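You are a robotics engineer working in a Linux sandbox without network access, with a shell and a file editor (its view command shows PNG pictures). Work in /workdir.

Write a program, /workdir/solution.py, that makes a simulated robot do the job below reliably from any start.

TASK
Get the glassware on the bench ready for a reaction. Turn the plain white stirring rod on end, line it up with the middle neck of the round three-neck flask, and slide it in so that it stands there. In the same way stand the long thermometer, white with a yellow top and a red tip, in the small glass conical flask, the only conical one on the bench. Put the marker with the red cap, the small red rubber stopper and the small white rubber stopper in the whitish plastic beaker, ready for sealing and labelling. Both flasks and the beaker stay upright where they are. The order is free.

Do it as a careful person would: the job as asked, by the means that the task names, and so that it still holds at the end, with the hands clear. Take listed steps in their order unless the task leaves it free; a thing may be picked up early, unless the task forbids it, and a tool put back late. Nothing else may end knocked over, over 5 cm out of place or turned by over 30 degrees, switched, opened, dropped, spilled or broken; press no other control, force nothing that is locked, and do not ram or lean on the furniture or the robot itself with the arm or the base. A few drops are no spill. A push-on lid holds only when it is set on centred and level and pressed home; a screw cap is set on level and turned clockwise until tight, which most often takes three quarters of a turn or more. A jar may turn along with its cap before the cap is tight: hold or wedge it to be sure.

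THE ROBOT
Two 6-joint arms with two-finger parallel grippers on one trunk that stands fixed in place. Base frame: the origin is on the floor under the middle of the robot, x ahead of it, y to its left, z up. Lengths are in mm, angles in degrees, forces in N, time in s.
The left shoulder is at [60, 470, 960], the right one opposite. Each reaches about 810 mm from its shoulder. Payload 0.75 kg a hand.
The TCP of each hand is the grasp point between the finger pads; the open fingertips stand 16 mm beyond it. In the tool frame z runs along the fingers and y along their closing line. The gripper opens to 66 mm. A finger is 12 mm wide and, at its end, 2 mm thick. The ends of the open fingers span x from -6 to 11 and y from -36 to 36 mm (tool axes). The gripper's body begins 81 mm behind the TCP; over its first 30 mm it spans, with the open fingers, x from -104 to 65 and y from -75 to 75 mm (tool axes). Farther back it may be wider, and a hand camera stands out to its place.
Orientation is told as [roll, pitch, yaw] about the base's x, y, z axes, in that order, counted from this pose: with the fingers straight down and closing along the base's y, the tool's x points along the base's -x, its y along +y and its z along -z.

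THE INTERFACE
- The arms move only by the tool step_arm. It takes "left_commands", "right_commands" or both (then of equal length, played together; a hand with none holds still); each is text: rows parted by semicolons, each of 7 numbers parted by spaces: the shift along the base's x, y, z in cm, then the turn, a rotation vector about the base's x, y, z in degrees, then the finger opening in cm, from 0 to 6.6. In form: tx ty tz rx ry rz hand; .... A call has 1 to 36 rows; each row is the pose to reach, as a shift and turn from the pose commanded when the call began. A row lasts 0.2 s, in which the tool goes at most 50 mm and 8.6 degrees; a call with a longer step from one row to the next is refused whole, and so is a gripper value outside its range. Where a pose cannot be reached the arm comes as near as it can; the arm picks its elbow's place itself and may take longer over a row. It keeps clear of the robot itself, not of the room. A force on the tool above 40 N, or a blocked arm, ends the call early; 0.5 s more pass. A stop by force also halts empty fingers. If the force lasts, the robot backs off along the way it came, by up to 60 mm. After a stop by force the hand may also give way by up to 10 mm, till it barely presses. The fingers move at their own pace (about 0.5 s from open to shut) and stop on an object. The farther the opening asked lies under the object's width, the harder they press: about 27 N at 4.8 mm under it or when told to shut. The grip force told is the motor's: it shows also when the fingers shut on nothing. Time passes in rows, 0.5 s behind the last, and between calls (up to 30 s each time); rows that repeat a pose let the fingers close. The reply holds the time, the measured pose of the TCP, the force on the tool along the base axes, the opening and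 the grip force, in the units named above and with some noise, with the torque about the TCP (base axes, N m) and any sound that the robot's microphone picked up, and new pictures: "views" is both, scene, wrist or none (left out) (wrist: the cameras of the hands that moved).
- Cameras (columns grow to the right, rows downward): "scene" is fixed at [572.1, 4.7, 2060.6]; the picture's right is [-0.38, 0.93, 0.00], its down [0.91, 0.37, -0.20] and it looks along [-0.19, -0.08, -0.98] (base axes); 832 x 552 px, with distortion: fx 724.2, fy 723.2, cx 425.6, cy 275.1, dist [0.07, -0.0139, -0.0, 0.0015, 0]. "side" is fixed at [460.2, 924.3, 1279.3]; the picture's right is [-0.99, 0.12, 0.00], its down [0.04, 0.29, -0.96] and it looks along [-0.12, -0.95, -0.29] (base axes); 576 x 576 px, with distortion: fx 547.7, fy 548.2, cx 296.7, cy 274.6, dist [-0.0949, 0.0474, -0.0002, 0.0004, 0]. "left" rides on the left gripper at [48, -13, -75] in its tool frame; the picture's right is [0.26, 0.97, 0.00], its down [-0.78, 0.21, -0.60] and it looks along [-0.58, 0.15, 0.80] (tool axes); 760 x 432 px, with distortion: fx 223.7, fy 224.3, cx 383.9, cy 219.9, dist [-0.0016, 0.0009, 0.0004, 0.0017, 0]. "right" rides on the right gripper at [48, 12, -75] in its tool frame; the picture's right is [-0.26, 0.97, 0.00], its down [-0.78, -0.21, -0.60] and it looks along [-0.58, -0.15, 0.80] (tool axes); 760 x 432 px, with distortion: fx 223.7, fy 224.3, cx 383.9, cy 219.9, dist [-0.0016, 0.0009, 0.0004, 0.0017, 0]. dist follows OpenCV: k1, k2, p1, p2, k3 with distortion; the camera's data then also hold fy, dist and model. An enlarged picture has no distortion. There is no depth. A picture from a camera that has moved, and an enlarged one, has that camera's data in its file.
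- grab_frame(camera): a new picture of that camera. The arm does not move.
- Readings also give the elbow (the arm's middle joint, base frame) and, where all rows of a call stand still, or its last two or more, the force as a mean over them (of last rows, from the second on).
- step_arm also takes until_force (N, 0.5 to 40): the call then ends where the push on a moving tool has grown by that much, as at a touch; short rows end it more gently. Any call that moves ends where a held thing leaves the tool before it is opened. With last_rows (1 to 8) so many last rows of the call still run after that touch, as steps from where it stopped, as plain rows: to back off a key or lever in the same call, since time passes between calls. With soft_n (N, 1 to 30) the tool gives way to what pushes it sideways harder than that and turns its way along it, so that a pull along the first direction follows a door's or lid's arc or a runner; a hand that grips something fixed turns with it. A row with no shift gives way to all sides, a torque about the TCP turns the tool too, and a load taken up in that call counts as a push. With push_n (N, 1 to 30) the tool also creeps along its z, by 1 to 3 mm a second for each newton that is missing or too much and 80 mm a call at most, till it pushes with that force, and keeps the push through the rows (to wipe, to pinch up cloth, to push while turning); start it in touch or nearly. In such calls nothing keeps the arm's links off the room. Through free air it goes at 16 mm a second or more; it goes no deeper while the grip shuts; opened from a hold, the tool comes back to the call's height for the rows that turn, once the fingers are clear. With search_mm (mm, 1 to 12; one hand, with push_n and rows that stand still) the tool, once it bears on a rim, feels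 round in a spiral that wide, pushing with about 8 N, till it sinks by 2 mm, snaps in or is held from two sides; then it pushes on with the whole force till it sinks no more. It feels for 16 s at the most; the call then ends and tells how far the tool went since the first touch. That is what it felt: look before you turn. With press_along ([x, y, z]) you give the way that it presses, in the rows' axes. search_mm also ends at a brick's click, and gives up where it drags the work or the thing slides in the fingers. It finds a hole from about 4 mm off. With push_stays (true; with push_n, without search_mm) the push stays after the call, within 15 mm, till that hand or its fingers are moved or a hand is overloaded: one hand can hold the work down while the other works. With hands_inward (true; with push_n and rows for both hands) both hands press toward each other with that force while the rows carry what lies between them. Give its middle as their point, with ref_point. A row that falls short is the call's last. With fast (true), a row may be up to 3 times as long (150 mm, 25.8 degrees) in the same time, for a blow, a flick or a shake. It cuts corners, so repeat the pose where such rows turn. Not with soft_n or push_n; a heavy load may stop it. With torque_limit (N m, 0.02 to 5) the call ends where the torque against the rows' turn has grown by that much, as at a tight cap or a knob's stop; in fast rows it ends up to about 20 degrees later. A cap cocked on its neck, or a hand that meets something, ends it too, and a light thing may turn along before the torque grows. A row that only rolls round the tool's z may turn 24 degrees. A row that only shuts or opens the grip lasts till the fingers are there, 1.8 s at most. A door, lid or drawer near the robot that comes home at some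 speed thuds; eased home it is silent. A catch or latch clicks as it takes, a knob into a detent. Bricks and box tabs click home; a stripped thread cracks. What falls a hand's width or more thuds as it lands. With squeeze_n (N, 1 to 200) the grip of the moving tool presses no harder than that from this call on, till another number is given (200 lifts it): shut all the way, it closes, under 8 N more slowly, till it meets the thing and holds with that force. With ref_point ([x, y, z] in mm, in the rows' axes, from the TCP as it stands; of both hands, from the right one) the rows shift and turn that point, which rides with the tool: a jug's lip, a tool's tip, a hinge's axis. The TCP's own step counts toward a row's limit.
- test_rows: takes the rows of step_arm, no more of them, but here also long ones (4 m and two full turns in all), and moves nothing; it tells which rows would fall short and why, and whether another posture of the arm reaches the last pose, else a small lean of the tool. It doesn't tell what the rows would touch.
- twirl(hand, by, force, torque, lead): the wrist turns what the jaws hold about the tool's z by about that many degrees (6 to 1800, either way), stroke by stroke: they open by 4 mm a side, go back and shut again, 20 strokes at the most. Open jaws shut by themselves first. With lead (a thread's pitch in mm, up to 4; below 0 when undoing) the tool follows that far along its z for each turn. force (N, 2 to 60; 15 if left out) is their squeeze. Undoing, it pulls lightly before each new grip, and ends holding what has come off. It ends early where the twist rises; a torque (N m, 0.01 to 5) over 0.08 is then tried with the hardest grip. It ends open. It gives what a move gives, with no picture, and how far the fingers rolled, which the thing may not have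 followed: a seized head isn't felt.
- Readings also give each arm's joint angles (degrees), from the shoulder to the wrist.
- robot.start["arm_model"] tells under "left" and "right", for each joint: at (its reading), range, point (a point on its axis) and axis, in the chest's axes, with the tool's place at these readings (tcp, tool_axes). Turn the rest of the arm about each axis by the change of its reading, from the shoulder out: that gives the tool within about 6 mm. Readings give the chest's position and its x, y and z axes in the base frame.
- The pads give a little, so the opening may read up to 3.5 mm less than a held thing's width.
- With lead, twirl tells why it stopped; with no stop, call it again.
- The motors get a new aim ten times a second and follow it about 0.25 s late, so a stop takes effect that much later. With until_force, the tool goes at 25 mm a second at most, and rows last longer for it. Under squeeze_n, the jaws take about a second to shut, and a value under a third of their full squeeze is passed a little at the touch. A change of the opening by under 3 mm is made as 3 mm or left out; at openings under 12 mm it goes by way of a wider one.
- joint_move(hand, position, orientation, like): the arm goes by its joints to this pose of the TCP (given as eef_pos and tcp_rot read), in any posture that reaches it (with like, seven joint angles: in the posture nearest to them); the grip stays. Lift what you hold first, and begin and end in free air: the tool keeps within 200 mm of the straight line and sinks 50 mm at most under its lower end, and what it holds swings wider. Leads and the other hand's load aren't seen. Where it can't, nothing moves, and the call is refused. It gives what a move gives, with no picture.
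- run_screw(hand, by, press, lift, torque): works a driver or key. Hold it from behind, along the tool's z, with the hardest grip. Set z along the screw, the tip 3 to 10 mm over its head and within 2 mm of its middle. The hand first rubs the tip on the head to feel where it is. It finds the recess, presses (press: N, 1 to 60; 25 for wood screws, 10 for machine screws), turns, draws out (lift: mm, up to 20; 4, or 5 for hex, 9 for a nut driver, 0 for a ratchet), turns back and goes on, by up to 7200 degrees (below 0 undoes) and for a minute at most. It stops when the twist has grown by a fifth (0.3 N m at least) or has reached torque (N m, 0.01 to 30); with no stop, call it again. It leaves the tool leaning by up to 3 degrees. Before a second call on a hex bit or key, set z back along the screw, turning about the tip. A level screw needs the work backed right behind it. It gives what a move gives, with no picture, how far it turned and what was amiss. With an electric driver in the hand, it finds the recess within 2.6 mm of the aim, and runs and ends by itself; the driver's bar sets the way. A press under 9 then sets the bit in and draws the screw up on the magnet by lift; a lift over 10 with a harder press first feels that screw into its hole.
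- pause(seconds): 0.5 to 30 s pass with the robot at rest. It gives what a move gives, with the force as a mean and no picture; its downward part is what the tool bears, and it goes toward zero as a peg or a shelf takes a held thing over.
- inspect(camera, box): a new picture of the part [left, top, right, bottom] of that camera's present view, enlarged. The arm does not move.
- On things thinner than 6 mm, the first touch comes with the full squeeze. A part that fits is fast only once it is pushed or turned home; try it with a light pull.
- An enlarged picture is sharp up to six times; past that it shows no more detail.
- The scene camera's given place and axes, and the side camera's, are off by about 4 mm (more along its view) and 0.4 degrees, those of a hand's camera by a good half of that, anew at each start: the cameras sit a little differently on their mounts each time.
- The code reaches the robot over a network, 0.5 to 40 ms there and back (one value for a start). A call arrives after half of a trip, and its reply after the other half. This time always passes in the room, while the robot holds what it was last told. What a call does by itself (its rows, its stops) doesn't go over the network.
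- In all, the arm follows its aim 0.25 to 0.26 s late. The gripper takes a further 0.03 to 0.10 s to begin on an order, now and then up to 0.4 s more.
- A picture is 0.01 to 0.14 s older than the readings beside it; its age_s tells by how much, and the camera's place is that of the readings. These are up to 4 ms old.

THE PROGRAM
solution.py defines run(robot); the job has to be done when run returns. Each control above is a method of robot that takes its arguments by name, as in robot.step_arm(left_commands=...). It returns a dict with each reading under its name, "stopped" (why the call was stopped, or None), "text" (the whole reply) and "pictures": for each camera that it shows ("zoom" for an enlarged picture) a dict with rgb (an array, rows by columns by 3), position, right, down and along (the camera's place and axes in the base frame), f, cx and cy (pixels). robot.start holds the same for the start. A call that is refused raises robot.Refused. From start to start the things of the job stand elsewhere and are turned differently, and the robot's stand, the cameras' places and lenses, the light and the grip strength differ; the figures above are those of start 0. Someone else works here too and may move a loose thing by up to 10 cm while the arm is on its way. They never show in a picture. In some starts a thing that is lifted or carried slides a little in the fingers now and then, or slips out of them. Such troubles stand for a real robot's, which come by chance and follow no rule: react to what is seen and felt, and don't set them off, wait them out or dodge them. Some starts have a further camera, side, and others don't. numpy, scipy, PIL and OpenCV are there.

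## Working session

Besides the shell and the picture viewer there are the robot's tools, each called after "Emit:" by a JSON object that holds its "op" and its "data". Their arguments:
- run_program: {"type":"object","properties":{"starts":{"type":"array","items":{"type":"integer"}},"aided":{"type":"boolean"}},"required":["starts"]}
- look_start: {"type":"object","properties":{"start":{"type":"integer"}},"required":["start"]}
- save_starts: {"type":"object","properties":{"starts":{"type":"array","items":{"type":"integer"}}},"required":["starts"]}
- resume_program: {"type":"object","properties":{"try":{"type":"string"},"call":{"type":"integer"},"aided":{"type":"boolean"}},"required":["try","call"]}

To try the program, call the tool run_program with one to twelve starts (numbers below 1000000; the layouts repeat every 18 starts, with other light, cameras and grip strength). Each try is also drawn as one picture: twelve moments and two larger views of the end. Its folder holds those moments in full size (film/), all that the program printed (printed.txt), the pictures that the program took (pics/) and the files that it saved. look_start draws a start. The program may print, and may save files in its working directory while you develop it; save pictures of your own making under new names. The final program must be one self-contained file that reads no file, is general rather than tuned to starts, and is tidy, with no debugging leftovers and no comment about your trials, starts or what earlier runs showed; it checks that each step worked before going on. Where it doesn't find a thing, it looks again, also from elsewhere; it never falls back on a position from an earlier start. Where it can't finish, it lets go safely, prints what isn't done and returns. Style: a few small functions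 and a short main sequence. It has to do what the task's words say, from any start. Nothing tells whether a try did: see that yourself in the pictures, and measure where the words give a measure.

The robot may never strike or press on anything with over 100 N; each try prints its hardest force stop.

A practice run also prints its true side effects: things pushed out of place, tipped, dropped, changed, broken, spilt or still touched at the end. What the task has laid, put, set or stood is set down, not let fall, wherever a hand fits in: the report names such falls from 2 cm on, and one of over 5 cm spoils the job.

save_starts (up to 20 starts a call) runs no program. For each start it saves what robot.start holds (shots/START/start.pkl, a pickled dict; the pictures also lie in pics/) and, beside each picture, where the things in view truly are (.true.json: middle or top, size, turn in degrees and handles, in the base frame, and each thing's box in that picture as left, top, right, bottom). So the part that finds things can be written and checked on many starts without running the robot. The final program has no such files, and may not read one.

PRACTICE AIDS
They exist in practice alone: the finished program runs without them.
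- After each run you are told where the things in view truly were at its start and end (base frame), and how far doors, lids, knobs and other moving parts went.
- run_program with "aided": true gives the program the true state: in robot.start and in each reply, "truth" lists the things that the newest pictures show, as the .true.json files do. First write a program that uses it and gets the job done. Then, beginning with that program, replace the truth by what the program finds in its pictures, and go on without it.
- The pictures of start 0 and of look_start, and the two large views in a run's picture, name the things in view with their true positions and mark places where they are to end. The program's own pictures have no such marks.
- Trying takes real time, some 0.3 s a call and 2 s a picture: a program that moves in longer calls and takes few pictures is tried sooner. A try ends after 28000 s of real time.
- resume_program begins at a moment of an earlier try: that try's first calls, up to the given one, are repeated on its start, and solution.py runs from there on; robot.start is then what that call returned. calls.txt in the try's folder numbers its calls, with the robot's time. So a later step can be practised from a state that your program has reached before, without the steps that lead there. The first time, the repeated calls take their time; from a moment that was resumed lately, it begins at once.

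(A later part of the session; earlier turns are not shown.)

Emit:
{"op": "run_program", "data": {"starts": [200,201,202,203,204,205,206,207,208,209], "aided": true}}

```text
start 200: the program ran to its end; ended at 1145 s after 940 calls; force stops 0; side effects: none; picture: runs/007_start200/film.png
truly, at the start (base frame, mm): red septum middle [239.0, 81.0, 887.0], turned 115.0 degrees; plastic beaker middle [286.0, 3.0, 927.0], turned -61.0 degrees; white septum middle [362.0, 57.0, 887.0], turned 57.0 degrees; red marker middle [341.0, -167.0, 887.0], turned -94.0 degrees; white stirring rod middle [347.0, 189.0, 884.0], turned 167.0 degrees; clean three-neck flask middle [470.0, 90.0, 943.0], turned -90.0 degrees; lab thermometer middle [344.0, -383.0, 885.0], turned 92.0 degrees; conical flask middle [330.0, -101.0, 942.0], turned -83.0 degrees; bench cleaner bottle trigger middle [540.0, 501.0, 1060.0], turned to -0.0 degrees (shut 0.0, open 20.0); bench cleaner bottle middle [540.0, 470.0, 992.0], turned -90.0 degrees; cork ring middle [470.0, 0.0, 891.0], turned -90.0 degrees; lab beaker middle [560.0, -180.0, 927.0], turned -90.0 degrees; watch glass middle [550.0, 350.0, 885.0], turned -90.0 degrees; lab balance tare button middle [622.0, 640.0, 941.0], slid to -0.0 (shut 0.0, open 2.0); lab beaker middle [570.0, -280.0, 918.0], turned -50.0 degrees
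truly, at the end (base frame, mm): red septum middle [286.0, 16.0, 892.0], turned -87.0 degrees; plastic beaker middle [286.0, 3.0, 927.0], turned -60.0 degrees; white septum middle [292.0, -6.0, 892.0], turned 86.0 degrees; red marker middle [341.0, -167.0, 887.0], turned -94.0 degrees; white stirring rod middle [470.0, 84.0, 987.0], turned 22.0 degrees; clean three-neck flask middle [470.0, 90.0, 943.0], turned -90.0 degrees; lab thermometer middle [323.0, -110.0, 1032.0], turned -125.0 degrees; conical flask middle [330.0, -101.0, 942.0], turned -83.0 degrees; bench cleaner bottle trigger middle [540.0, 501.0, 1060.0], turned to -0.0 degrees (shut 0.0, open 20.0); gas ballast knob middle [435.0, -850.0, 1054.0], turned to 0.0 degrees (shut 0.0, open 180.0); bench cleaner bottle middle [540.0, 470.0, 992.0], turned -90.0 degrees; sponge middle [550.0, -520.0, 896.0]
truly, parts that move: bench cleaner bottle trigger turns from 0 (shut) to 20 (open) degrees: -0 at the start, -0 to -0 on the way, -0 at the end; lab balance tare button slides from 0 (shut) to 2 (open) mm: -0 at the start, -0 to -0 on the way, -0 at the end; gas ballast knob turns from 0 (shut) to 180 (open) degrees: 0 at the start, 0 to 0 on the way, 0 at the end; centrifuge speed knob turns from 0 (shut) to 270 (open) degrees: 0 at the start, 0 to 0 on the way, 0 at the end; centrifuge power button slides from 0 (shut) to 2 (open) mm: -0 at the start, -0 to -0 on the way, -0 at the end; sample drawer slides from 0 (shut) to 360 (open) mm: 0 at the start, 0 to 0 on the way, 0 at the end; tool drawer slides from 0 (shut) to 360 (open) mm: 0 at the start, 0 to 0 on the way, 0 at the end; lab balance side door slides from 0 (shut) to 108 (open) mm: 0 at the start, 0 to 0 on the way, 0 at the end
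Trouble: the plastic beaker is nowhere to be seen.
Trouble: the plastic beaker is nowhere to be seen.
Trouble: the plastic beaker is nowhere to be seen.
Trouble: the plastic beaker is nowhere to be seen.
Trouble: the plastic beaker is nowhere to be seen.
Trouble: the right arm was stopped: stopped in row 10 (right hand): the held thing left the tool; the commanded pose is now the measured one.
Not done: the marker is not in the plastic beaker.

start 201: the program ran to its end; ended at 612 s after 257 calls; force stops 0; side effects: none; picture: runs/007_start201/film.png
truly, at the start (base frame, mm): red septum middle [339.0, 206.0, 887.0], turned -51.0 degrees; plastic beaker middle [269.0, 143.0, 927.0], turned -73.0 degrees; white septum middle [355.0, 103.0, 887.0], turned 111.0 degrees; red marker middle [278.0, -103.0, 887.0], turned 110.0 degrees; white stirring rod middle [364.0, 285.0, 884.0], turned -82.0 degrees; clean three-neck flask middle [470.0, 190.0, 943.0], turned -90.0 degrees; lab thermometer middle [362.0, -301.0, 885.0], turned 1.0 degrees; conical flask middle [459.0, -40.0, 942.0], turned -80.0 degrees; gas ballast knob middle [435.0, -750.0, 1054.0], turned to 0.0 degrees (shut 0.0, open 180.0); cork ring middle [470.0, 100.0, 891.0], turned -90.0 degrees; sponge middle [550.0, -420.0, 896.0]; straight condenser middle [546.0, 168.0, 892.0], turned 180.0 degrees; vacuum pump switch middle [565.0, -704.0, 1010.0], turned to 8.0 degrees (shut -8.0, open 8.0); test tube middle [643.0, 168.0, 959.0], turned 107.0 degrees; test tube middle [643.0, 229.0, 959.0], turned 119.0 degrees; test tube middle [639.0, 259.0, 959.0], turned 158.0 degrees
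truly, at the end (base frame, mm): red septum middle [268.0, 147.0, 892.0], turned 41.0 degrees; plastic beaker middle [270.0, 142.0, 927.0], turned -71.0 degrees; white septum middle [272.0, 130.0, 892.0], turned -165.0 degrees; red marker middle [252.0, 138.0, 957.0], turned -38.0 degrees; white stirring rod middle [467.0, 185.0, 987.0], turned 26.0 degrees; clean three-neck flask middle [470.0, 190.0, 943.0], turned -90.0 degrees; lab thermometer middle [469.0, -43.0, 1033.0], turned -15.0 degrees; conical flask middle [459.0, -40.0, 942.0], turned -80.0 degrees; gas ballast knob middle [435.0, -750.0, 1054.0], turned to 0.0 degrees (shut 0.0, open 180.0); braided steel hose middle [291.0, -909.0, 1011.0]; bench cleaner bottle middle [540.0, 570.0, 992.0], turned -90.0 degrees; vacuum pump switch middle [565.0, -704.0, 1010.0], turned to 8.0 degrees (shut -8.0, open 8.0)
truly, parts that move: gas ballast knob turns from 0 (shut) to 180 (open) degrees: 0 at the start, 0 to 0 on the way, 0 at the end; vacuum pump switch turns from -8 (shut) to 8 (open) degrees: 8 at the start, 8 to 8 on the way, 8 at the end; bench cleaner bottle trigger turns from 0 (shut) to 20 (open) degrees: -0 at the start, -0 to -0 on the way, -0 at the end; sample drawer slides from 0 (shut) to 360 (open) mm: 0 at the start, 0 to 0 on the way, 0 at the end; centrifuge speed knob turns from 0 (shut) to 270 (open) degrees: 0 at the start, 0 to 0 on the way, 0 at the end; centrifuge power button slides from 0 (shut) to 2 (open) mm: -0 at the start, -0 to -0 on the way, -0 at the end; tool drawer slides from 0 (shut) to 360 (open) mm: 0 at the start, 0 to 0 on the way, 0 at the end; bench clamp jaw slides from -5 (shut) to 9 (open) mm: 0 at the start, 0 to 0 on the way, 0 at the end

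start 202: the program ran to its end; ended at 632 s after 254 calls; force stops 0; side effects: none; picture: runs/007_start202/film.png
truly, at the start (base frame, mm): red septum middle [446.0, 107.0, 887.0], turned -108.0 degrees; plastic beaker middle [344.0, -25.0, 927.0], turned -89.0 degrees; white septum middle [430.0, -2.0, 887.0], turned -81.0 degrees; red marker middle [336.0, -190.0, 887.0], turned 10.0 degrees; white stirring rod middle [491.0, 192.0, 884.0], turned -179.0 degrees; clean three-neck flask middle [570.0, 140.0, 943.0], turned -90.0 degrees; lab thermometer middle [463.0, -315.0, 885.0], turned -89.0 degrees; conical flask middle [518.0, -59.0, 942.0], turned 37.0 degrees; bench cleaner bottle trigger middle [640.0, 551.0, 1060.0], turned to -0.0 degrees (shut 0.0, open 20.0); bench cleaner bottle middle [640.0, 520.0, 992.0], turned -90.0 degrees
truly, at the end (base frame, mm): red septum middle [345.0, -31.0, 892.0], turned -125.0 degrees; plastic beaker middle [343.0, -25.0, 927.0], turned -88.0 degrees; white septum middle [342.0, -39.0, 906.0], turned -37.0 degrees; red marker middle [328.0, -24.0, 943.0], turned 121.0 degrees; white stirring rod middle [570.0, 141.0, 986.0], turned 27.0 degrees; clean three-neck flask middle [570.0, 140.0, 943.0], turned -90.0 degrees; lab thermometer middle [520.0, -69.0, 1033.0], turned -66.0 degrees; conical flask middle [518.0, -59.0, 942.0], turned 37.0 degrees; gas ballast knob middle [535.0, -800.0, 1054.0], turned to 0.0 degrees (shut 0.0, open 180.0)
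truly, parts that move: bench cleaner bottle trigger turns from 0 (shut) to 20 (open) degrees: -0 at the start, -0 to -0 on the way, -0 at the end; centrifuge speed knob turns from 0 (shut) to 270 (open) degrees: 0 at the start, 0 to 0 on the way, 0 at the end; cleaning drawer slides from 0 (shut) to 360 (open) mm: 0 at the start, 0 to 0 on the way, 0 at the end; centrifuge power button slides from 0 (shut) to 2 (open) mm: -0 at the start, -0 to -0 on the way, -0 at the end; tool drawer slides from 0 (shut) to 360 (open) mm: 0 at the start, 0 to 0 on the way, 0 at the end; sample drawer slides from 0 (shut) to 360 (open) mm: 0 at the start, 0 to 0 on the way, 0 at the end; gas ballast knob turns from 0 (shut) to 180 (open) degrees: 0 at the start, 0 to 0 on the way, 0 at the end; vacuum pump switch turns from -8 (shut) to 8 (open) degrees: 8 at the start, 8 to 8 on the way, 8 at the end

start 203: the program ran to its end; ended at 615 s after 260 calls; force stops 0; side effects: none; picture: runs/007_start203/film.png
truly, at the start (base frame, mm): red septum middle [333.0, 53.0, 887.0], turned 61.0 degrees; plastic beaker middle [401.0, 40.0, 927.0], turned -178.0 degrees; white septum middle [352.0, 138.0, 887.0], turned 98.0 degrees; red marker middle [367.0, -35.0, 887.0], turned 83.0 degrees; white stirring rod middle [404.0, 286.0, 884.0], turned -165.0 degrees; clean three-neck flask middle [520.0, 190.0, 943.0], turned -90.0 degrees; lab thermometer middle [389.0, -228.0, 885.0], turned 101.0 degrees; conical flask middle [481.0, -185.0, 942.0], turned 156.0 degrees; bench cleaner bottle trigger middle [590.0, 601.0, 1060.0], turned to -0.0 degrees (shut 0.0, open 20.0); gas ballast knob middle [485.0, -750.0, 1054.0], turned to 0.0 degrees (shut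 0.0, open 180.0); bench cleaner bottle middle [590.0, 570.0, 992.0], turned -90.0 degrees; sponge middle [600.0, -420.0, 896.0]; watch glass middle [600.0, 450.0, 885.0], turned -90.0 degrees; vacuum pump switch middle [615.0, -704.0, 1010.0], turned to 8.0 degrees (shut -8.0, open 8.0); petri dish middle [610.0, 330.0, 887.0], turned -90.0 degrees
truly, at the end (base frame, mm): red septum middle [401.0, 29.0, 892.0], turned 39.0 degrees; plastic beaker middle [401.0, 40.0, 927.0], turned -178.0 degrees; white septum middle [392.0, 51.0, 891.0], turned -68.0 degrees; red marker middle [386.0, 30.0, 947.0], turned -69.0 degrees; white stirring rod middle [522.0, 191.0, 986.0], turned 29.0 degrees; clean three-neck flask middle [520.0, 190.0, 943.0], turned -90.0 degrees; lab thermometer middle [471.0, -188.0, 1033.0], turned -143.0 degrees; conical flask middle [481.0, -185.0, 942.0], turned 156.0 degrees; gas ballast knob middle [485.0, -750.0, 1054.0], turned to 0.0 degrees (shut 0.0, open 180.0); bench cleaner bottle trigger middle [590.0, 601.0, 1060.0], turned to -0.0 degrees (shut 0.0, open 20.0); braided steel hose middle [341.0, -909.0, 1011.0]; bench cleaner bottle middle [590.0, 570.0, 992.0], turned -90.0 degrees
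truly, parts that move: bench cleaner bottle trigger turns from 0 (shut) to 20 (open) degrees: -0 at the start, -0 to -0 on the way, -0 at the end; gas ballast knob turns from 0 (shut) to 180 (open) degrees: 0 at the start, 0 to 0 on the way, 0 at the end; vacuum pump switch turns from -8 (shut) to 8 (open) degrees: 8 at the start, 8 to 8 on the way, 8 at the end; centrifuge speed knob turns from 0 (shut) to 270 (open) degrees: 0 at the start, 0 to 0 on the way, 0 at the end; centrifuge power button slides from 0 (shut) to 2 (open) mm: -0 at the start, -0 to -0 on the way, -0 at the end; tool drawer slides from 0 (shut) to 360 (open) mm: 0 at the start, 0 to 0 on the way, 0 at the end; sample drawer slides from 0 (shut) to 360 (open) mm: 0 at the start, 0 to 0 on the way, 0 at the end

start 204: the program ran to its end; ended at 676 s after 342 calls; force stops 0; side effects: none; picture: runs/007_start204/film.png
truly, at the start (base frame, mm): red septum middle [476.0, -10.0, 887.0], turned 156.0 degrees; plastic beaker middle [405.0, 108.0, 927.0], turned -157.0 degrees; white septum middle [362.0, 206.0, 887.0], turned 81.0 degrees; red marker middle [392.0, -59.0, 887.0], turned -168.0 degrees; white stirring rod middle [420.0, 375.0, 884.0], turned 175.0 degrees; clean three-neck flask middle [570.0, 190.0, 943.0], turned -90.0 degrees; lab thermometer middle [430.0, -288.0, 885.0], turned 145.0 degrees; conical flask middle [492.0, -127.0, 942.0], turned -31.0 degrees; bench cleaner bottle trigger middle [640.0, 601.0, 1060.0], turned to -0.0 degrees (shut 0.0, open 20.0); gas ballast knob middle [535.0, -750.0, 1054.0], turned to 0.0 degrees (shut 0.0, open 180.0); bench cleaner bottle middle [640.0, 570.0, 992.0], turned -90.0 degrees; sponge middle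 [650.0, -420.0, 896.0]; watch glass middle [650.0, 450.0, 885.0], turned -90.0 degrees
truly, at the end (base frame, mm): red septum middle [406.0, 104.0, 892.0], turned 166.0 degrees; plastic beaker middle [405.0, 108.0, 927.0], turned -158.0 degrees; white septum middle [415.0, 96.0, 904.0], turned 5.0 degrees; red marker middle [392.0, 110.0, 943.0], turned -25.0 degrees; white stirring rod middle [571.0, 191.0, 987.0], turned 31.0 degrees; clean three-neck flask middle [570.0, 190.0, 943.0], turned -90.0 degrees; lab thermometer middle [484.0, -122.0, 1033.0], turned 131.0 degrees; conical flask middle [492.0, -127.0, 942.0], turned -31.0 degrees; gas ballast knob middle [535.0, -750.0, 1054.0], turned to 0.0 degrees (shut 0.0, open 180.0); braided steel hose middle [391.0, -909.0, 1011.0]
truly, parts that move: bench cleaner bottle trigger turns from 0 (shut) to 20 (open) degrees: -0 at the start, -0 to -0 on the way, -0 at the end; gas ballast knob turns from 0 (shut) to 180 (open) degrees: 0 at the start, 0 to 0 on the way, 0 at the end; centrifuge speed knob turns from 0 (shut) to 270 (open) degrees: 0 at the start, 0 to 0 on the way, 0 at the end; tool drawer slides from 0 (shut) to 360 (open) mm: 0 at the start, 0 to 0 on the way, 0 at the end; sample drawer slides from 0 (shut) to 360 (open) mm: 0 at the start, 0 to 0 on the way, 0 at the end; vacuum pump switch turns from -8 (shut) to 8 (open) degrees: 8 at the start, 8 to 8 on the way, 8 at the end; cleaning drawer slides from 0 (shut) to 360 (open) mm: 0 at the start, 0 to 0 on the way, 0 at the end; centrifuge power button slides from 0 (shut) to 2 (open) mm: -0 at the start, -0 to -0 on the way, -0 at the end
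Trouble: the white stopper is no longer where it was.

start 205: the program ran to its end; ended at 637 s after 263 calls; force stops 0; side effects: none; picture: runs/007_start205/film.png
truly, at the start (base frame, mm): red septum middle [350.0, 103.0, 887.0], turned 46.0 degrees; plastic beaker middle [456.0, 17.0, 927.0], turned -25.0 degrees; white septum middle [479.0, 146.0, 887.0], turned -150.0 degrees; red marker middle [372.0, -6.0, 887.0], turned -13.0 degrees; white stirring rod middle [496.0, 270.0, 884.0], turned 97.0 degrees; clean three-neck flask middle [570.0, 190.0, 943.0], turned -90.0 degrees; lab thermometer middle [424.0, -312.0, 885.0], turned -74.0 degrees; conical flask middle [540.0, -143.0, 942.0], turned 92.0 degrees; gas ballast knob middle [535.0, -750.0, 1054.0], turned to 0.0 degrees (shut 0.0, open 180.0); cork ring middle [570.0, 100.0, 891.0], turned -90.0 degrees; sponge middle [650.0, -420.0, 896.0]
truly, at the end (base frame, mm): red septum middle [450.0, 21.0, 891.0], turned -19.0 degrees; plastic beaker middle [457.0, 17.0, 927.0], turned -25.0 degrees; white septum middle [465.0, 12.0, 892.0], turned 153.0 degrees; red marker middle [445.0, 3.0, 956.0], turned 171.0 degrees; white stirring rod middle [576.0, 189.0, 987.0], turned -149.0 degrees; clean three-neck flask middle [570.0, 190.0, 943.0], turned -90.0 degrees; lab thermometer middle [530.0, -139.0, 1033.0], turned 155.0 degrees; conical flask middle [540.0, -143.0, 942.0], turned 92.0 degrees; gas ballast knob middle [535.0, -750.0, 1054.0], turned to 0.0 degrees (shut 0.0, open 180.0); braided steel hose middle [391.0, -909.0, 1011.0]
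truly, parts that move: gas ballast knob turns from 0 (shut) to 180 (open) degrees: 0 at the start, 0 to 0 on the way, 0 at the end; bench cleaner bottle trigger turns from 0 (shut) to 20 (open) degrees: -0 at the start, -0 to -0 on the way, -0 at the end; centrifuge speed knob turns from 0 (shut) to 270 (open) degrees: 0 at the start, 0 to 0 on the way, 0 at the end; tool drawer slides from 0 (shut) to 360 (open) mm: 0 at the start, 0 to 0 on the way, 0 at the end; sample drawer slides from 0 (shut) to 360 (open) mm: 0 at the start, 0 to 0 on the way, 0 at the end; vacuum pump switch turns from -8 (shut) to 8 (open) degrees: 8 at the start, 8 to 8 on the way, 8 at the end
Trouble: the red stopper is no longer where it was.

start 206: the program ran to its end; ended at 918 s after 555 calls; force stops 0; side effects: none; picture: runs/007_start206/film.png
truly, at the start (base frame, mm): red septum middle [446.0, 33.0, 887.0], turned -156.0 degrees; plastic beaker middle [418.0, -38.0, 927.0], turned -24.0 degrees; white septum middle [374.0, 90.0, 887.0], turned -124.0 degrees; red marker middle [435.0, -171.0, 887.0], turned -64.0 degrees; white stirring rod middle [560.0, 252.0, 884.0], turned -16.0 degrees; clean three-neck flask middle [570.0, 90.0, 943.0], turned -90.0 degrees; lab thermometer middle [453.0, -291.0, 885.0], turned -176.0 degrees; conical flask middle [554.0, -103.0, 942.0], turned 180.0 degrees; bench cleaner bottle trigger middle [640.0, 501.0, 1060.0], turned to -0.0 degrees (shut 0.0, open 20.0); bench cleaner bottle middle [640.0, 470.0, 992.0], turned -90.0 degrees; sponge middle [650.0, -520.0, 896.0]
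truly, at the end (base frame, mm): red septum middle [426.0, -39.0, 892.0], turned -124.0 degrees; plastic beaker middle [417.0, -39.0, 927.0], turned -25.0 degrees; white septum middle [365.0, 173.0, 888.0], turned -139.0 degrees; red marker middle [425.0, -37.0, 940.0], turned 109.0 degrees; white stirring rod middle [565.0, 88.0, 987.0], turned 83.0 degrees; clean three-neck flask middle [570.0, 90.0, 943.0], turned -90.0 degrees; lab thermometer middle [546.0, -110.0, 1033.0], turned -132.0 degrees; conical flask middle [554.0, -103.0, 942.0], turned 180.0 degrees
truly, parts that move: bench cleaner bottle trigger turns from 0 (shut) to 20 (open) degrees: -0 at the start, -0 to -0 on the way, -0 at the end; cleaning drawer slides from 0 (shut) to 360 (open) mm: 0 at the start, 0 to 0 on the way, 0 at the end; centrifuge speed knob turns from 0 (shut) to 270 (open) degrees: 0 at the start, 0 to 0 on the way, 0 at the end; centrifuge power button slides from 0 (shut) to 2 (open) mm: -0 at the start, -0 to -0 on the way, -0 at the end; tool drawer slides from 0 (shut) to 360 (open) mm: 0 at the start, 0 to 0 on the way, 0 at the end; sample drawer slides from 0 (shut) to 360 (open) mm: 0 at the start, 0 to 0 on the way, 0 at the end; gas ballast knob turns from 0 (shut) to 180 (open) degrees: 0 at the start, 0 to 0 on the way, 0 at the end; vacuum pump switch turns from -8 (shut) to 8 (open) degrees: 8 at the start, 8 to 8 on the way, 8 at the end
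Trouble: the white stopper is no longer where it was.
Trouble: the white stopper is no longer where it was.
Trouble: the white stopper is no longer where it was.
Trouble: the white stopper is no longer where it was.
Trouble: the left arm was stopped: stopped in row 34 (left hand): the held thing left the tool; the commanded pose is now the measured one.
Not done: the white stopper is not in the plastic beaker.

start 207: the program ran to its end; ended at 779 s after 318 calls; force stops 0; side effects: none; picture: runs/007_start207/film.png
truly, at the start (base frame, mm): red septum middle [366.0, 46.0, 887.0], turned 115.0 degrees; plastic beaker middle [370.0, -55.0, 927.0], turned -149.0 degrees; white septum middle [333.0, 255.0, 887.0], turned 133.0 degrees; red marker middle [458.0, -218.0, 887.0], turned -91.0 degrees; white stirring rod middle [472.0, 336.0, 884.0], turned -8.0 degrees; clean three-neck flask middle [570.0, 140.0, 943.0], turned -90.0 degrees; lab thermometer middle [456.0, -325.0, 885.0], turned -21.0 degrees; conical flask middle [489.0, -128.0, 942.0], turned -56.0 degrees; cork ring middle [570.0, 50.0, 891.0], turned -90.0 degrees
truly, at the end (base frame, mm): red septum middle [389.0, -90.0, 888.0], turned 112.0 degrees; plastic beaker middle [370.0, -55.0, 927.0], turned -149.0 degrees; white septum middle [365.0, -41.0, 891.0], turned -54.0 degrees; red marker middle [353.0, -58.0, 943.0], turned 118.0 degrees; white stirring rod middle [575.0, 137.0, 987.0], turned -152.0 degrees; clean three-neck flask middle [570.0, 140.0, 943.0], turned -90.0 degrees; lab thermometer middle [482.0, -121.0, 1033.0], turned 142.0 degrees; conical flask middle [489.0, -128.0, 942.0], turned -56.0 degrees; gas ballast knob middle [535.0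, -800.0, 1054.0], turned to 0.0 degrees (shut 0.0, open 180.0)
truly, parts that move: centrifuge speed knob turns from 0 (shut) to 270 (open) degrees: 0 at the start, 0 to 0 on the way, 0 at the end; centrifuge power button slides from 0 (shut) to 2 (open) mm: -0 at the start, -0 to -0 on the way, -0 at the end; tool drawer slides from 0 (shut) to 360 (open) mm: 0 at the start, 0 to 0 on the way, 0 at the end; sample drawer slides from 0 (shut) to 360 (open) mm: 0 at the start, 0 to 0 on the way, 0 at the end; gas ballast knob turns from 0 (shut) to 180 (open) degrees: 0 at the start, 0 to 0 on the way, 0 at the end; cleaning drawer slides from 0 (shut) to 360 (open) mm: 0 at the start, 0 to 0 on the way, 0 at the end; bench cleaner bottle trigger turns from 0 (shut) to 20 (open) degrees: -0 at the start, -0 to -0 on the way, -0 at the end; vacuum pump switch turns from -8 (shut) to 8 (open) degrees: 8 at the start, 8 to 8 on the way, 8 at the end
Trouble: the red stopper is no longer where it was.
Trouble: the fingers have missed the red stopper.
Trouble: the fingers have missed the red stopper.
Trouble: the fingers have missed the red stopper.
Not done: the red stopper is not in the plastic beaker.

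start 208: the program ran to its end; ended at 597 s after 263 calls; force stops 0; side effects: none; picture: runs/007_start208/film.png
truly, at the start (base frame, mm): red septum middle [468.0, 51.0, 887.0], turned -135.0 degrees; plastic beaker middle [379.0, -87.0, 927.0], turned 137.0 degrees; white septum middle [343.0, 66.0, 887.0], turned -16.0 degrees; red marker middle [444.0, -216.0, 887.0], turned -84.0 degrees; white stirring rod middle [384.0, 191.0, 884.0], turned -16.0 degrees; clean three-neck flask middle [570.0, 140.0, 943.0], turned -90.0 degrees; lab thermometer middle [429.0, -367.0, 885.0], turned -25.0 degrees; conical flask middle [527.0, -52.0, 942.0], turned 177.0 degrees; bench cleaner bottle trigger middle [640.0, 551.0, 1060.0], turned to -0.0 degrees (shut 0.0, open 20.0); bench cleaner bottle middle [640.0, 520.0, 992.0], turned -90.0 degrees
truly, at the end (base frame, mm): red septum middle [468.0, 51.0, 887.0], turned -135.0 degrees; plastic beaker middle [380.0, -86.0, 927.0], turned 137.0 degrees; white septum middle [376.0, -89.0, 892.0], turned -28.0 degrees; red marker middle [360.0, -83.0, 957.0], turned 174.0 degrees; white stirring rod middle [570.0, 135.0, 986.0], turned 27.0 degrees; clean three-neck flask middle [570.0, 140.0, 943.0], turned -90.0 degrees; lab thermometer middle [523.0, -60.0, 1033.0], turned -119.0 degrees; conical flask middle [527.0, -52.0, 942.0], turned 177.0 degrees; gas ballast knob middle [535.0, -800.0, 1054.0], turned to 0.0 degrees (shut 0.0, open 180.0)
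truly, parts that move: bench cleaner bottle trigger turns from 0 (shut) to 20 (open) degrees: -0 at the start, -0 to -0 on the way, -0 at the end; gas ballast knob turns from 0 (shut) to 180 (open) degrees: 0 at the start, 0 to 0 on the way, 0 at the end; centrifuge speed knob turns from 0 (shut) to 270 (open) degrees: 0 at the start, 0 to 0 on the way, 0 at the end; cleaning drawer slides from 0 (shut) to 360 (open) mm: 0 at the start, 0 to 0 on the way, 0 at the end; centrifuge power button slides from 0 (shut) to 2 (open) mm: -0 at the start, -0 to -0 on the way, -0 at the end; tool drawer slides from 0 (shut) to 360 (open) mm: 0 at the start, 0 to 0 on the way, 0 at the end; sample drawer slides from 0 (shut) to 360 (open) mm: 0 at the start, 0 to 0 on the way, 0 at the end; vacuum pump switch turns from -8 (shut) to 8 (open) degrees: 8 at the start, 8 to 8 on the way, 8 at the end
Trouble: there is no way to take the red stopper.
Trouble: there is no way to take the red stopper.
Trouble: there is no way to take the red stopper.
Trouble: there is no way to take the red stopper.
Not done: the red stopper is not in the plastic beaker.

start 209: the program ran to its end; ended at 850 s after 347 calls; force stops 0; side effects: none; picture: runs/007_start209/film.png
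truly, at the start (base frame, mm): red septum middle [392.0, 80.0, 887.0], turned 30.0 degrees; plastic beaker middle [349.0, -27.0, 927.0], turned 30.0 degrees; white septum middle [275.0, 29.0, 887.0], turned -1.0 degrees; red marker middle [277.0, -185.0, 887.0], turned 74.0 degrees; white stirring rod middle [293.0, 200.0, 884.0], turned 40.0 degrees; clean three-neck flask middle [470.0, 90.0, 943.0], turned -90.0 degrees; lab thermometer middle [487.0, -263.0, 885.0], turned -93.0 degrees; conical flask middle [399.0, -193.0, 942.0], turned -134.0 degrees; bench cleaner bottle trigger middle [540.0, 501.0, 1060.0], turned to -0.0 degrees (shut 0.0, open 20.0); bench cleaner bottle middle [540.0, 470.0, 992.0], turned -90.0 degrees; cork ring middle [470.0, 0.0, 891.0], turned -90.0 degrees; lab beaker middle [560.0, -180.0, 927.0], turned -90.0 degrees; watch glass middle [550.0, 350.0, 885.0], turned -90.0 degrees; lab balance tare button middle [621.0, 640.0, 941.0], slid to -0.0 (shut 0.0, open 2.0); lab beaker middle [570.0, -280.0, 918.0], turned -50.0 degrees
truly, at the end (base frame, mm): red septum middle [389.0, 157.0, 888.0], turned -84.0 degrees; plastic beaker middle [349.0, -27.0, 927.0], turned 30.0 degrees; white septum middle [353.0, -38.0, 892.0], turned 17.0 degrees; red marker middle [335.0, -28.0, 943.0], turned -4.0 degrees; white stirring rod middle [471.0, 94.0, 986.0], turned -170.0 degrees; clean three-neck flask middle [470.0, 90.0, 943.0], turned -90.0 degrees; lab thermometer middle [385.0, -192.0, 1027.0], turned 177.0 degrees; conical flask middle [399.0, -193.0, 942.0], turned -134.0 degrees; bench cleaner bottle trigger middle [540.0, 501.0, 1060.0], turned to -0.0 degrees (shut 0.0, open 20.0); gas ballast knob middle [435.0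, -850.0, 1054.0], turned to 0.0 degrees (shut 0.0, open 180.0); bench cleaner bottle middle [540.0, 470.0, 992.0], turned -90.0 degrees
truly, parts that move: bench cleaner bottle trigger turns from 0 (shut) to 20 (open) degrees: -0 at the start, -0 to -0 on the way, -0 at the end; lab balance tare button slides from 0 (shut) to 2 (open) mm: -0 at the start, -0 to -0 on the way, -0 at the end; gas ballast knob turns from 0 (shut) to 180 (open) degrees: 0 at the start, 0 to 0 on the way, 0 at the end; centrifuge speed knob turns from 0 (shut) to 270 (open) degrees: 0 at the start, 0 to 0 on the way, 0 at the end; centrifuge power button slides from 0 (shut) to 2 (open) mm: -0 at the start, -0 to -0 on the way, -0 at the end; sample drawer slides from 0 (shut) to 360 (open) mm: 0 at the start, 0 to 0 on the way, 0 at the end; tool drawer slides from 0 (shut) to 360 (open) mm: 0 at the start, 0 to 0 on the way, 0 at the end; vacuum pump switch turns from -8 (shut) to 8 (open) degrees: 8 at the start, 8 to 8 on the way, 8 at the end
Trouble: the red stopper is no longer where it was.
Trouble: the fingers have missed the red stopper.
Trouble: the fingers have missed the red stopper.
Trouble: the fingers have missed the red stopper.
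Not done: the red stopper is not in the plastic beaker.
```

```bash
cd /workdir
for s in 206 207 209; do echo == $s; grep -E "TROUBLE|hover|width|survey (red|white)|drop" runs/007_start$s/trace.txt | cut -c1-130 | head -24; done; echo; grep -E "survey plastic" runs/007_start200/trace.txt | cut -c1-90| head -22 | awk '{printf "%s %s; ",$1,$5}'; tail -qn1 runs/007*/trace.txt
```

```text
== 206
[53] survey red stopper 1.08 [442.5  37.  895. ]
[53] survey white stopper 1.05 [370.4  93.7 895. ]
[56] hover red stopper 1.05 [-0.4  3.2  0. ]
[65] width 19.2 [0.08 0.57 0.88]
[73] drop [-0.7  -0.06 -0.58] [-0.68 -0.04  2.42] 19.2
[84] survey red stopper 0.31 [ 592.3 -271.7  895. ]
[90] survey white stopper 1.05 [370.4  93.7 895. ]
[93] hover white stopper 0.15 [-1.   3.8  0. ]
[93] TROUBLE the white stopper is no longer where it was
[101] survey white stopper 0.6 [362.  173.5 895. ]
[115] survey white stopper 0.5 [638.71 153.52 895.  ]
[129] survey white stopper 0.49 [642.07 266.19 895.  ]
[142] survey white stopper 0.47 [646.68 -63.23 895.  ]
[155] survey white stopper 0.58 [189.5  157.87 895.  ]
[169] survey white stopper 0.5 [378.18 279.99 895.  ]
[180] survey white stopper 0.45 [182.32 331.6  895.  ]
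[192] survey white stopper 0.94 [359.68 169.87 895.  ]
[196] hover white stopper 0.34 [-0.4  6.2  0. ]
[196] TROUBLE the white stopper is no longer where it was
[203] survey white stopper 0.6 [362.  173.5 895. ]
[217] survey white stopper 0.5 [639.9  152.21 895.  ]
[226] survey white stopper 0.49 [232.95 328.99 895.  ]
[239] survey white stopper 0.48 [237.29 340.95 895.  ]
[252] survey white stopper 0.5 [190.82 157.63 895.  ]
== 207
[57] survey red stopper 1.08 [369.7  44.7 895. ]
[57] survey white stopper 1.0 [337.5 252.6 895. ]
[60] hover red stopper 0.09 [-7.6  3.8  0. ]
[60] TROUBLE the red stopper is no longer where it was
[70] survey red stopper 0.92 [411.7  -7.1 895. ]
[70] survey white stopper 1.0 [337.5 252.6 895. ]
[73] hover red stopper 0.71 [1.4 6.8 0. ]
[82] width 0.0 [0.22 0.73 0.61]
[83] TROUBLE the fingers have missed the red stopper
[94] survey red stopper 1.07 [ 388.6 -139.4  895. ]
[94] survey white stopper 1.0 [337.5 252.6 895. ]
[97] hover red stopper 1.05 [-2.8 -7.6  0. ]
[101] width 0.0 [0.89 0.98 1.42]
[102] TROUBLE the fingers have missed the red stopper
[113] survey red stopper 1.03 [ 400.5 -111.4  895. ]
[113] survey white stopper 1.0 [337.5 252.6 895. ]
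[116] hover red stopper 0.99 [-0.4 -8.2  0. ]
[120] width 0.0 [-0.02 -0.56  0.35]
[121] TROUBLE the fingers have missed the red stopper
[132] survey red stopper 0.58 [679.8 550.1 895. ]
[132] survey white stopper 1.0 [337.5 252.6 895. ]
[134] hover white stopper 1.18 [-2.2  0.2  0. ]
[139] width 19.6 [ 0.57 -0.09  0.23]
[153] survey red stopper 0.58 [679.8 550.1 895. ]
== 209
[57] survey red stopper 1.09 [398.4  78.3 895. ]
[57] survey white stopper 1.08 [280.8  27.2 895. ]
[60] hover red stopper 0.04 [-7.   1.4  0. ]
[60] TROUBLE the red stopper is no longer where it was
[72] survey red stopper 1.09 [394.9 153.2 895. ]
[72] survey white stopper 1.08 [280.8  27.2 895. ]
[75] hover red stopper 1.04 [1.4 2.  0. ]
[81] width 8.5 [ 0.62 -0.37  2.11]
[82] TROUBLE the fingers have missed the red stopper
[93] survey red stopper 1.09 [395.6 153.9 895. ]
[93] survey white stopper 1.08 [280.8  27.2 895. ]
[96] hover red stopper 1.05 [2.  1.4 0. ]
[100] width 8.6 [-0.14 -0.34  2.12]
[101] TROUBLE the fingers have missed the red stopper
[112] survey red stopper 1.09 [396.3 154.6 895. ]
[112] survey white stopper 1.08 [280.8  27.2 895. ]
[115] hover red stopper 1.04 [1.4 1.4 0. ]
[121] width 8.6 [-0.3  -0.24  1.55]
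[122] TROUBLE the fingers have missed the red stopper
[133] survey red stopper 1.09 [396.3 155.3 895. ]
[133] survey white stopper 1.08 [280.8  27.2 895. ]
[136] hover white stopper 1.15 [-1.6  2.6  0. ]
[143] width 19.4 [0.51 0.04 2.56]
[157] survey red stopper 1.09 [396.3 155.3 895. ]

[53] 0.82; [84] 0.76; [98] 0.47; [111] 0.42; [124] 0.42; [136] 0.37; [148] 0.51; [164] 0.5; [174] 0.3; [187] 0.46; [199] 0.47; [211] 0.35; [223] 0.52; [231] 0.76; [262] 0.73; [276] 0.47; [289] 0.42; [302] 0.41; [314] 0.37; [326] 0.51; [342] 0.5; [352] 0.3; [940] real 5019.14 cpu 224.33
[257] real 2544.6 cpu 95.87
[254] real 2572.62 cpu 94.5
[260] real 2569.31 cpu 94.75
[342] real 2828.11 cpu 118.36
[263] real 2596.77 cpu 103.11
[555] real 3830.21 cpu 159.75
[318] real 3215.78 cpu 149.49
[263] real 2503.12 cpu 126.33
[347] real 3509.76 cpu 139.19
```

```bash
cd /workdir && ls && wc -l src/*.py && cat src/a_head.py src/b_arm.py
```

```text
build.py
dev
mont.py
pics
runs
shots
solution.py
src
start0
t1.py
t10.py
t11.py
t12.py
t13.py
t14.py
t15.py
t16.py
t17.py
t18.py
t19.py
t2.py
t20.py
t21.py
t22.py
t3.py
t4.py
t5.py
t6.py
t7.py
t8.py
t9.py
tab.py
v
   76 src/a_head.py
  179 src/b_arm.py
  115 src/c_cam.py
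  153 src/d_cell.py
   94 src/e_things.py
  102 src/f_find.py
  145 src/g_plan.py
   86 src/h_look.py
  118 src/i_steps.py
   56 src/z_main.py
 1124 total
"""Stand the stirring rod and the thermometer in their flasks; put the marker and the stoppers in the beaker.

The speckled bench is mapped with the scene camera, and both arms are calibrated on that map through their
hand cameras. Long things are pinched near one end and turned upright, while the free hand watches the tip.
Lengths are in mm and angles in degrees, in the base frame.
"""
from dataclasses import dataclass
from functools import cached_property, lru_cache
from itertools import product

import cv2
import numpy as np
from scipy.optimize import least_squares
from scipy.spatial.distance import cdist
from scipy.spatial.transform import Rotation

BENCH = 880.0
UP = np.array([0.0, 0.0, 1.0])
FINGERS_DOWN = np.diag([-1.0, 1.0, -1.0])


class Trouble(Exception):
    """A step did not work out and has to be begun again."""


# ---------------------------------------------------------------- geometry

def unit(v):
    return np.asarray(v, float) / np.linalg.norm(v)


def rot(axis, degrees):
    i = 'xyz'.index(axis)
    j, k = (i + 1) % 3, (i + 2) % 3
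    R = np.eye(3)
    R[j, j] = R[k, k] = np.cos(np.radians(degrees))
    R[k, j] = np.sin(np.radians(degrees))
    R[j, k] = -R[k, j]
    return R


def turn(vector):
    return cv2.Rodrigues(np.radians(np.asarray(vector, float)))[0]


def turn_between(R0, R1):
    return Rotation.from_matrix(R1 @ R0.T).as_rotvec(degrees=True)


def pose(position, R):
    T = np.eye(4)
    T[:3, :3], T[:3, 3] = R, position
    return T


def nudge(six):
    return pose(six[:3], turn(six[3:]))


def shifted(T, shift):
    return pose(T[:3, 3] + shift, T[:3, :3])


def apply(T, points):
    return np.asarray(points, float) @ T[:3, :3].T + T[:3, 3]


def gap(T0, T1):
    """Distance and angle between two poses."""
    return np.linalg.norm(T1[:3, 3] - T0[:3, 3]), np.linalg.norm(turn_between(T0[:3, :3], T1[:3, :3]))


def heading(v):
    return np.degrees(np.arctan2(v[1], v[0]))


# ---------------------------------------------------------------- arms

UPPER_ARM, FOREARM, HAND, CRANK = 305.85, 300.0, 199.8, 11.23
REACH = 580.0                                       # shoulder to wrist, short of the stretched arm
LOWEST = np.array([-110, -80, 8, -168, 12, -171])   # joint ranges in use; the wrist stays bent one way
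HIGHEST = np.array([110, 64, 150, 168, 120, 171])
FRICTION = np.array([0.08, 0.21, 0.45, 0.15, 0.26, 0.17])   # half the dead band of each unloaded joint
SAG = np.array([[0, 0, 0, 0], [0.95, 0.86, 0.08, 0], [0, 0.43, 0, 0],   # of each joint, by the weights of the upper
                [0, 0, 0.27, -0.04], [0, 0, 0.16, -0.06], [0, 0, 0, 0.15]])  # arm, the forearm and the hand
FINGERTIP = 16.0
OPEN = 66.0


@lru_cache(maxsize=16)
def hand_spheres(opening, side):
    """Spheres (x, y, z, r) in the tool frame that fill the fingers, the gripper's body and its cameras."""
    spheres = []
    for back, sx, sy in product((2, 10, 20, 32, 45, 58, 74), (-1, 1), (-1, 1)):
        r = min(1 + 0.21 * back, 13)
        spheres.append((sx * (min(6 + 0.37 * back, 27) - r), sy * (opening / 2 + r), FINGERTIP - back, r))
    spheres += [(x, y, -98, 19) for x in (-9, 9) for y in (-62, -31, 0, 31, 62)]
    spheres += [(52, -14 * side, -79, 16), (-92, -10, -122, 28), (-92, 10, -122, 28), (-55, 0, -135, 24)]
    return np.array(spheres + [(0, 0, -138, 38), (0, 0, -195, 42)], float)


class Arm:
    """One arm, driven in joint space so that the friction and sag of each joint can be allowed for."""

    def __init__(self, robot, name):
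        self.robot, self.name = robot, name
        self.side = 1 if name == 'left' else -1
        self.shoulder = np.array([60.0, 470.0 * self.side, 960.0])
        self.offsets = np.zeros(6)      # true minus read joint angles
        self.bias = np.zeros(6)         # sag beyond the model's, learnt on the way
        self.drag = np.zeros(6)         # friction beyond the model's
        self.opening = OPEN
        self.thing = self.held = self.source = None     # what is held, its place in the tool frame, where it was taken
        self.note(robot.start)
        self.commanded = self.fk(self.read)
        self.mount = np.linalg.inv(self.commanded) @ camera_pose(robot.start['pictures'][name])
        self.home = self.ik(pose([190, 560 * self.side, 1170], rot('z', 35 * self.side) @ FINGERS_DOWN))

    def note(self, reply):
        self.joints = reply[self.name + '_joint angles']
        self.read = np.delete(self.joints, 2) * [-self.side, 1, 1, -self.side, 1, -self.side]
        self.width = reply[self.name + '_grip_width']

    @property
    def q(self):
        return self.read + self.offsets

    @property
    def pose(self):
        return self.fk(self.q)

    @property
    def holding(self):
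        return self.thing is not None and self.opening == 0 and self.width > 3

    def chain(self, q):
        """Elbow, wrist and tool pose."""
        waist = rot('z', q[0])
        elbow = self.shoulder + UPPER_ARM * (waist @ rot('y', q[1] + CRANK))[:, 2]
        R = waist @ rot('y', q[1] + q[2])
        wrist = elbow + FOREARM * R[:, 2]
        R = R @ rot('z', q[3]) @ rot('y', q[4]) @ rot('z', q[5])
        return elbow, wrist, pose(wrist + HAND * R[:, 2], R)

    def fk(self, q):
        return self.chain(q)[2]

    def ik(self, T, slack=0.0):
        """Joint angles for a tool pose, or None; slack widens the ranges in use a little."""
        w = T[:3, 3] - HAND * T[:3, 2] - self.shoulder
        d = np.linalg.norm(w)
        if not 200 < d < REACH + 4 * slack:
            return None
        lean = np.degrees(np.arccos(w[2] / d))
        upper = lean - np.degrees(np.arccos((UPPER_ARM ** 2 + d * d - FOREARM ** 2) / (2 * UPPER_ARM * d)))
        fore = lean + np.degrees(np.arccos((FOREARM ** 2 + d * d - UPPER_ARM ** 2) / (2 * FOREARM * d)))
        M = (rot('z', heading(w)) @ rot('y', fore)).T @ T[:3, :3]
        q = np.array([heading(w), upper - CRANK, fore - upper + CRANK, heading(M[:, 2]),
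                      np.degrees(np.arccos(np.clip(M[2, 2], -1, 1))), heading([-M[2, 0], M[2, 1]])])
        read = q - self.offsets
        return q if np.all((read > LOWEST - slack) & (read < HIGHEST + slack)) else None

    def spheres(self, q, opening=None):
        """Spheres (x, y, z, r) that fill the arm as it is now, or with this opening and empty."""
        elbow, wrist, T = self.chain(q)
        hand = hand_spheres(opening or max(self.width, self.opening), self.side)
        if self.holding and opening is None:
            hand = np.vstack([hand, self.thing.spheres(self.held)])
        links = np.vstack([np.linspace(wrist, elbow, 6)[1:], np.linspace(elbow, self.shoulder, 6)[1:-1]])
        return np.vstack([np.c_[apply(T, hand[:, :3]), hand[:, 3]], np.c_[links, np.full(len(links), 42.0)]])

    def aim(self, q, way=0.0):
        """The joint command that brings the arm to q, ahead by its sag and by its friction on the way there."""
        elbow, wrist, T = self.chain(q)
        hinge, forearm = rot('z', q[0])[:, 1], unit(wrist - elbow)
        axes = np.array([UP, hinge, hinge, forearm, unit(np.cross(forearm, T[:3, 2])), T[:3, 2]])
        levers = np.array([unit(elbow - self.shoulder), forearm, T[:3, 2], T[:3, 0]])
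        sag = (axes @ np.cross(UP, levers).T * SAG).sum(axis=1)
        friction = FRICTION + [0, 0.69 * abs(sag[1]), 0, 0, 0, 0] + self.drag
        return q - self.offsets + self.bias - sag + way * friction

    def anchor(self):
        """Command the present pose outright, so that the pose which the rows start from is known."""
        T = self.commanded = self.fk(self.aim(self.q))
        angles = Rotation.from_matrix(T[:3, :3] @ FINGERS_DOWN).as_euler('xyz', degrees=True)
        self.note(self.robot.joint_move(hand=self.name, position=T[:3, 3].tolist(), orientation=angles.tolist(),
                                        like=list(self.joints)))

    def send(self, aims):
        """Command these joint readings, one a row."""
        poses = [self.fk(aim) for aim in aims]
        for first in range(0, len(poses), 36):
            part, T0 = poses[first:first + 36], self.commanded
            rows = [np.r_[(T[:3, 3] - T0[:3, 3]) / 10, turn_between(T0[:3, :3], T[:3, :3]), self.opening / 10]
                    for T in part]
            text = ';'.join(' '.join(f'{v:.3f}' for v in row) for row in rows)
            reply = self.robot.step_arm(**{self.name + '_commands': text})
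            self.note(reply)
            self.commanded = part[-1]
            if reply['stopped']:
                self.anchor()
                raise Trouble(f"the {self.name} arm was stopped: {reply['stopped']}")

    def follow(self, path):
        """Go through these joint angles, and come to rest in the middle of each joint's dead band."""
        ways = np.clip(np.diff([self.q, *path], axis=0) / 0.06, -1, 1)
        aims = [self.aim(self.q, 0.8 * ways[0])] + [self.aim(q, way) for q, way in zip(path, ways)]
        self.send(aims + [aims[-1]] * 3 + [self.aim(path[-1])])

    def steps(self, q0, q1, pace):
        """Joint angles on the way from q0 to q1, about pace mm apart, slow at both ends."""
        poses = [self.fk(q) for q in np.linspace(q0, q1, 9)]
        longest = max(max(mm, 5.5 * degrees) for mm, degrees in map(gap, poses, poses[1:]))
        count = max(8 * longest / pace, np.abs(q1 - q0).max() / 8)
        return [q0 + (q1 - q0) * t for t in eased(count)]

    def slide(self, T, pace=8.0):
        """Move the tool straight to T."""
        T0 = self.pose
        spin = turn_between(T0[:3, :3], T[:3, :3])
        mm, degrees = gap(T0, T)
        path = [self.ik(pose(T0[:3, 3] + t * (T[:3, 3] - T0[:3, 3]), turn(t * spin) @ T0[:3, :3]), slack=4)
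                for t in eased(max(mm, 4 * degrees) / pace)]
        if any(q is None for q in path):
            raise Trouble(f'the {self.name} arm cannot reach')
        self.follow(path)

    def settle(self, T, within=1.0, point=(0, 0, FINGERTIP), tries=6):
        """Bring a point of the tool to its place at pose T, in free air, learning how the joints lag."""
        goal = self.ik(T, slack=4)
        if goal is None:
            raise Trouble(f'the {self.name} arm cannot reach')
        for _ in range(tries):
            error = goal - self.q
            if np.linalg.norm(apply(T, point) - apply(self.pose, point)) < within and np.abs(error).max() < 0.6:
                return
            moving = np.abs(error) > 0.09
            self.follow(self.steps(self.q, self.q + error * moving, 8.0))
            left = np.clip(goal - self.q, -0.8, 0.8) * moving
            self.bias += 0.45 * left
            self.drag = np.clip(self.drag + 0.3 * left * np.sign(error), -FRICTION, 0.5)
            trace('settle', error, left)

    def grip(self, opening):
        self.opening = opening
        self.send([self.aim(self.q)] * 4)


def eased(count):
    """Fractions up to 1, at most 1 / count apart, closer at both ends."""
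    ramp = [0.25, 0.6] if count > 2 else []
    strides = np.cumsum(ramp + [1.0] * max(1, int(np.ceil(count - 2 * sum(ramp)))) + ramp[::-1])
    return strides / strides[-1]
```

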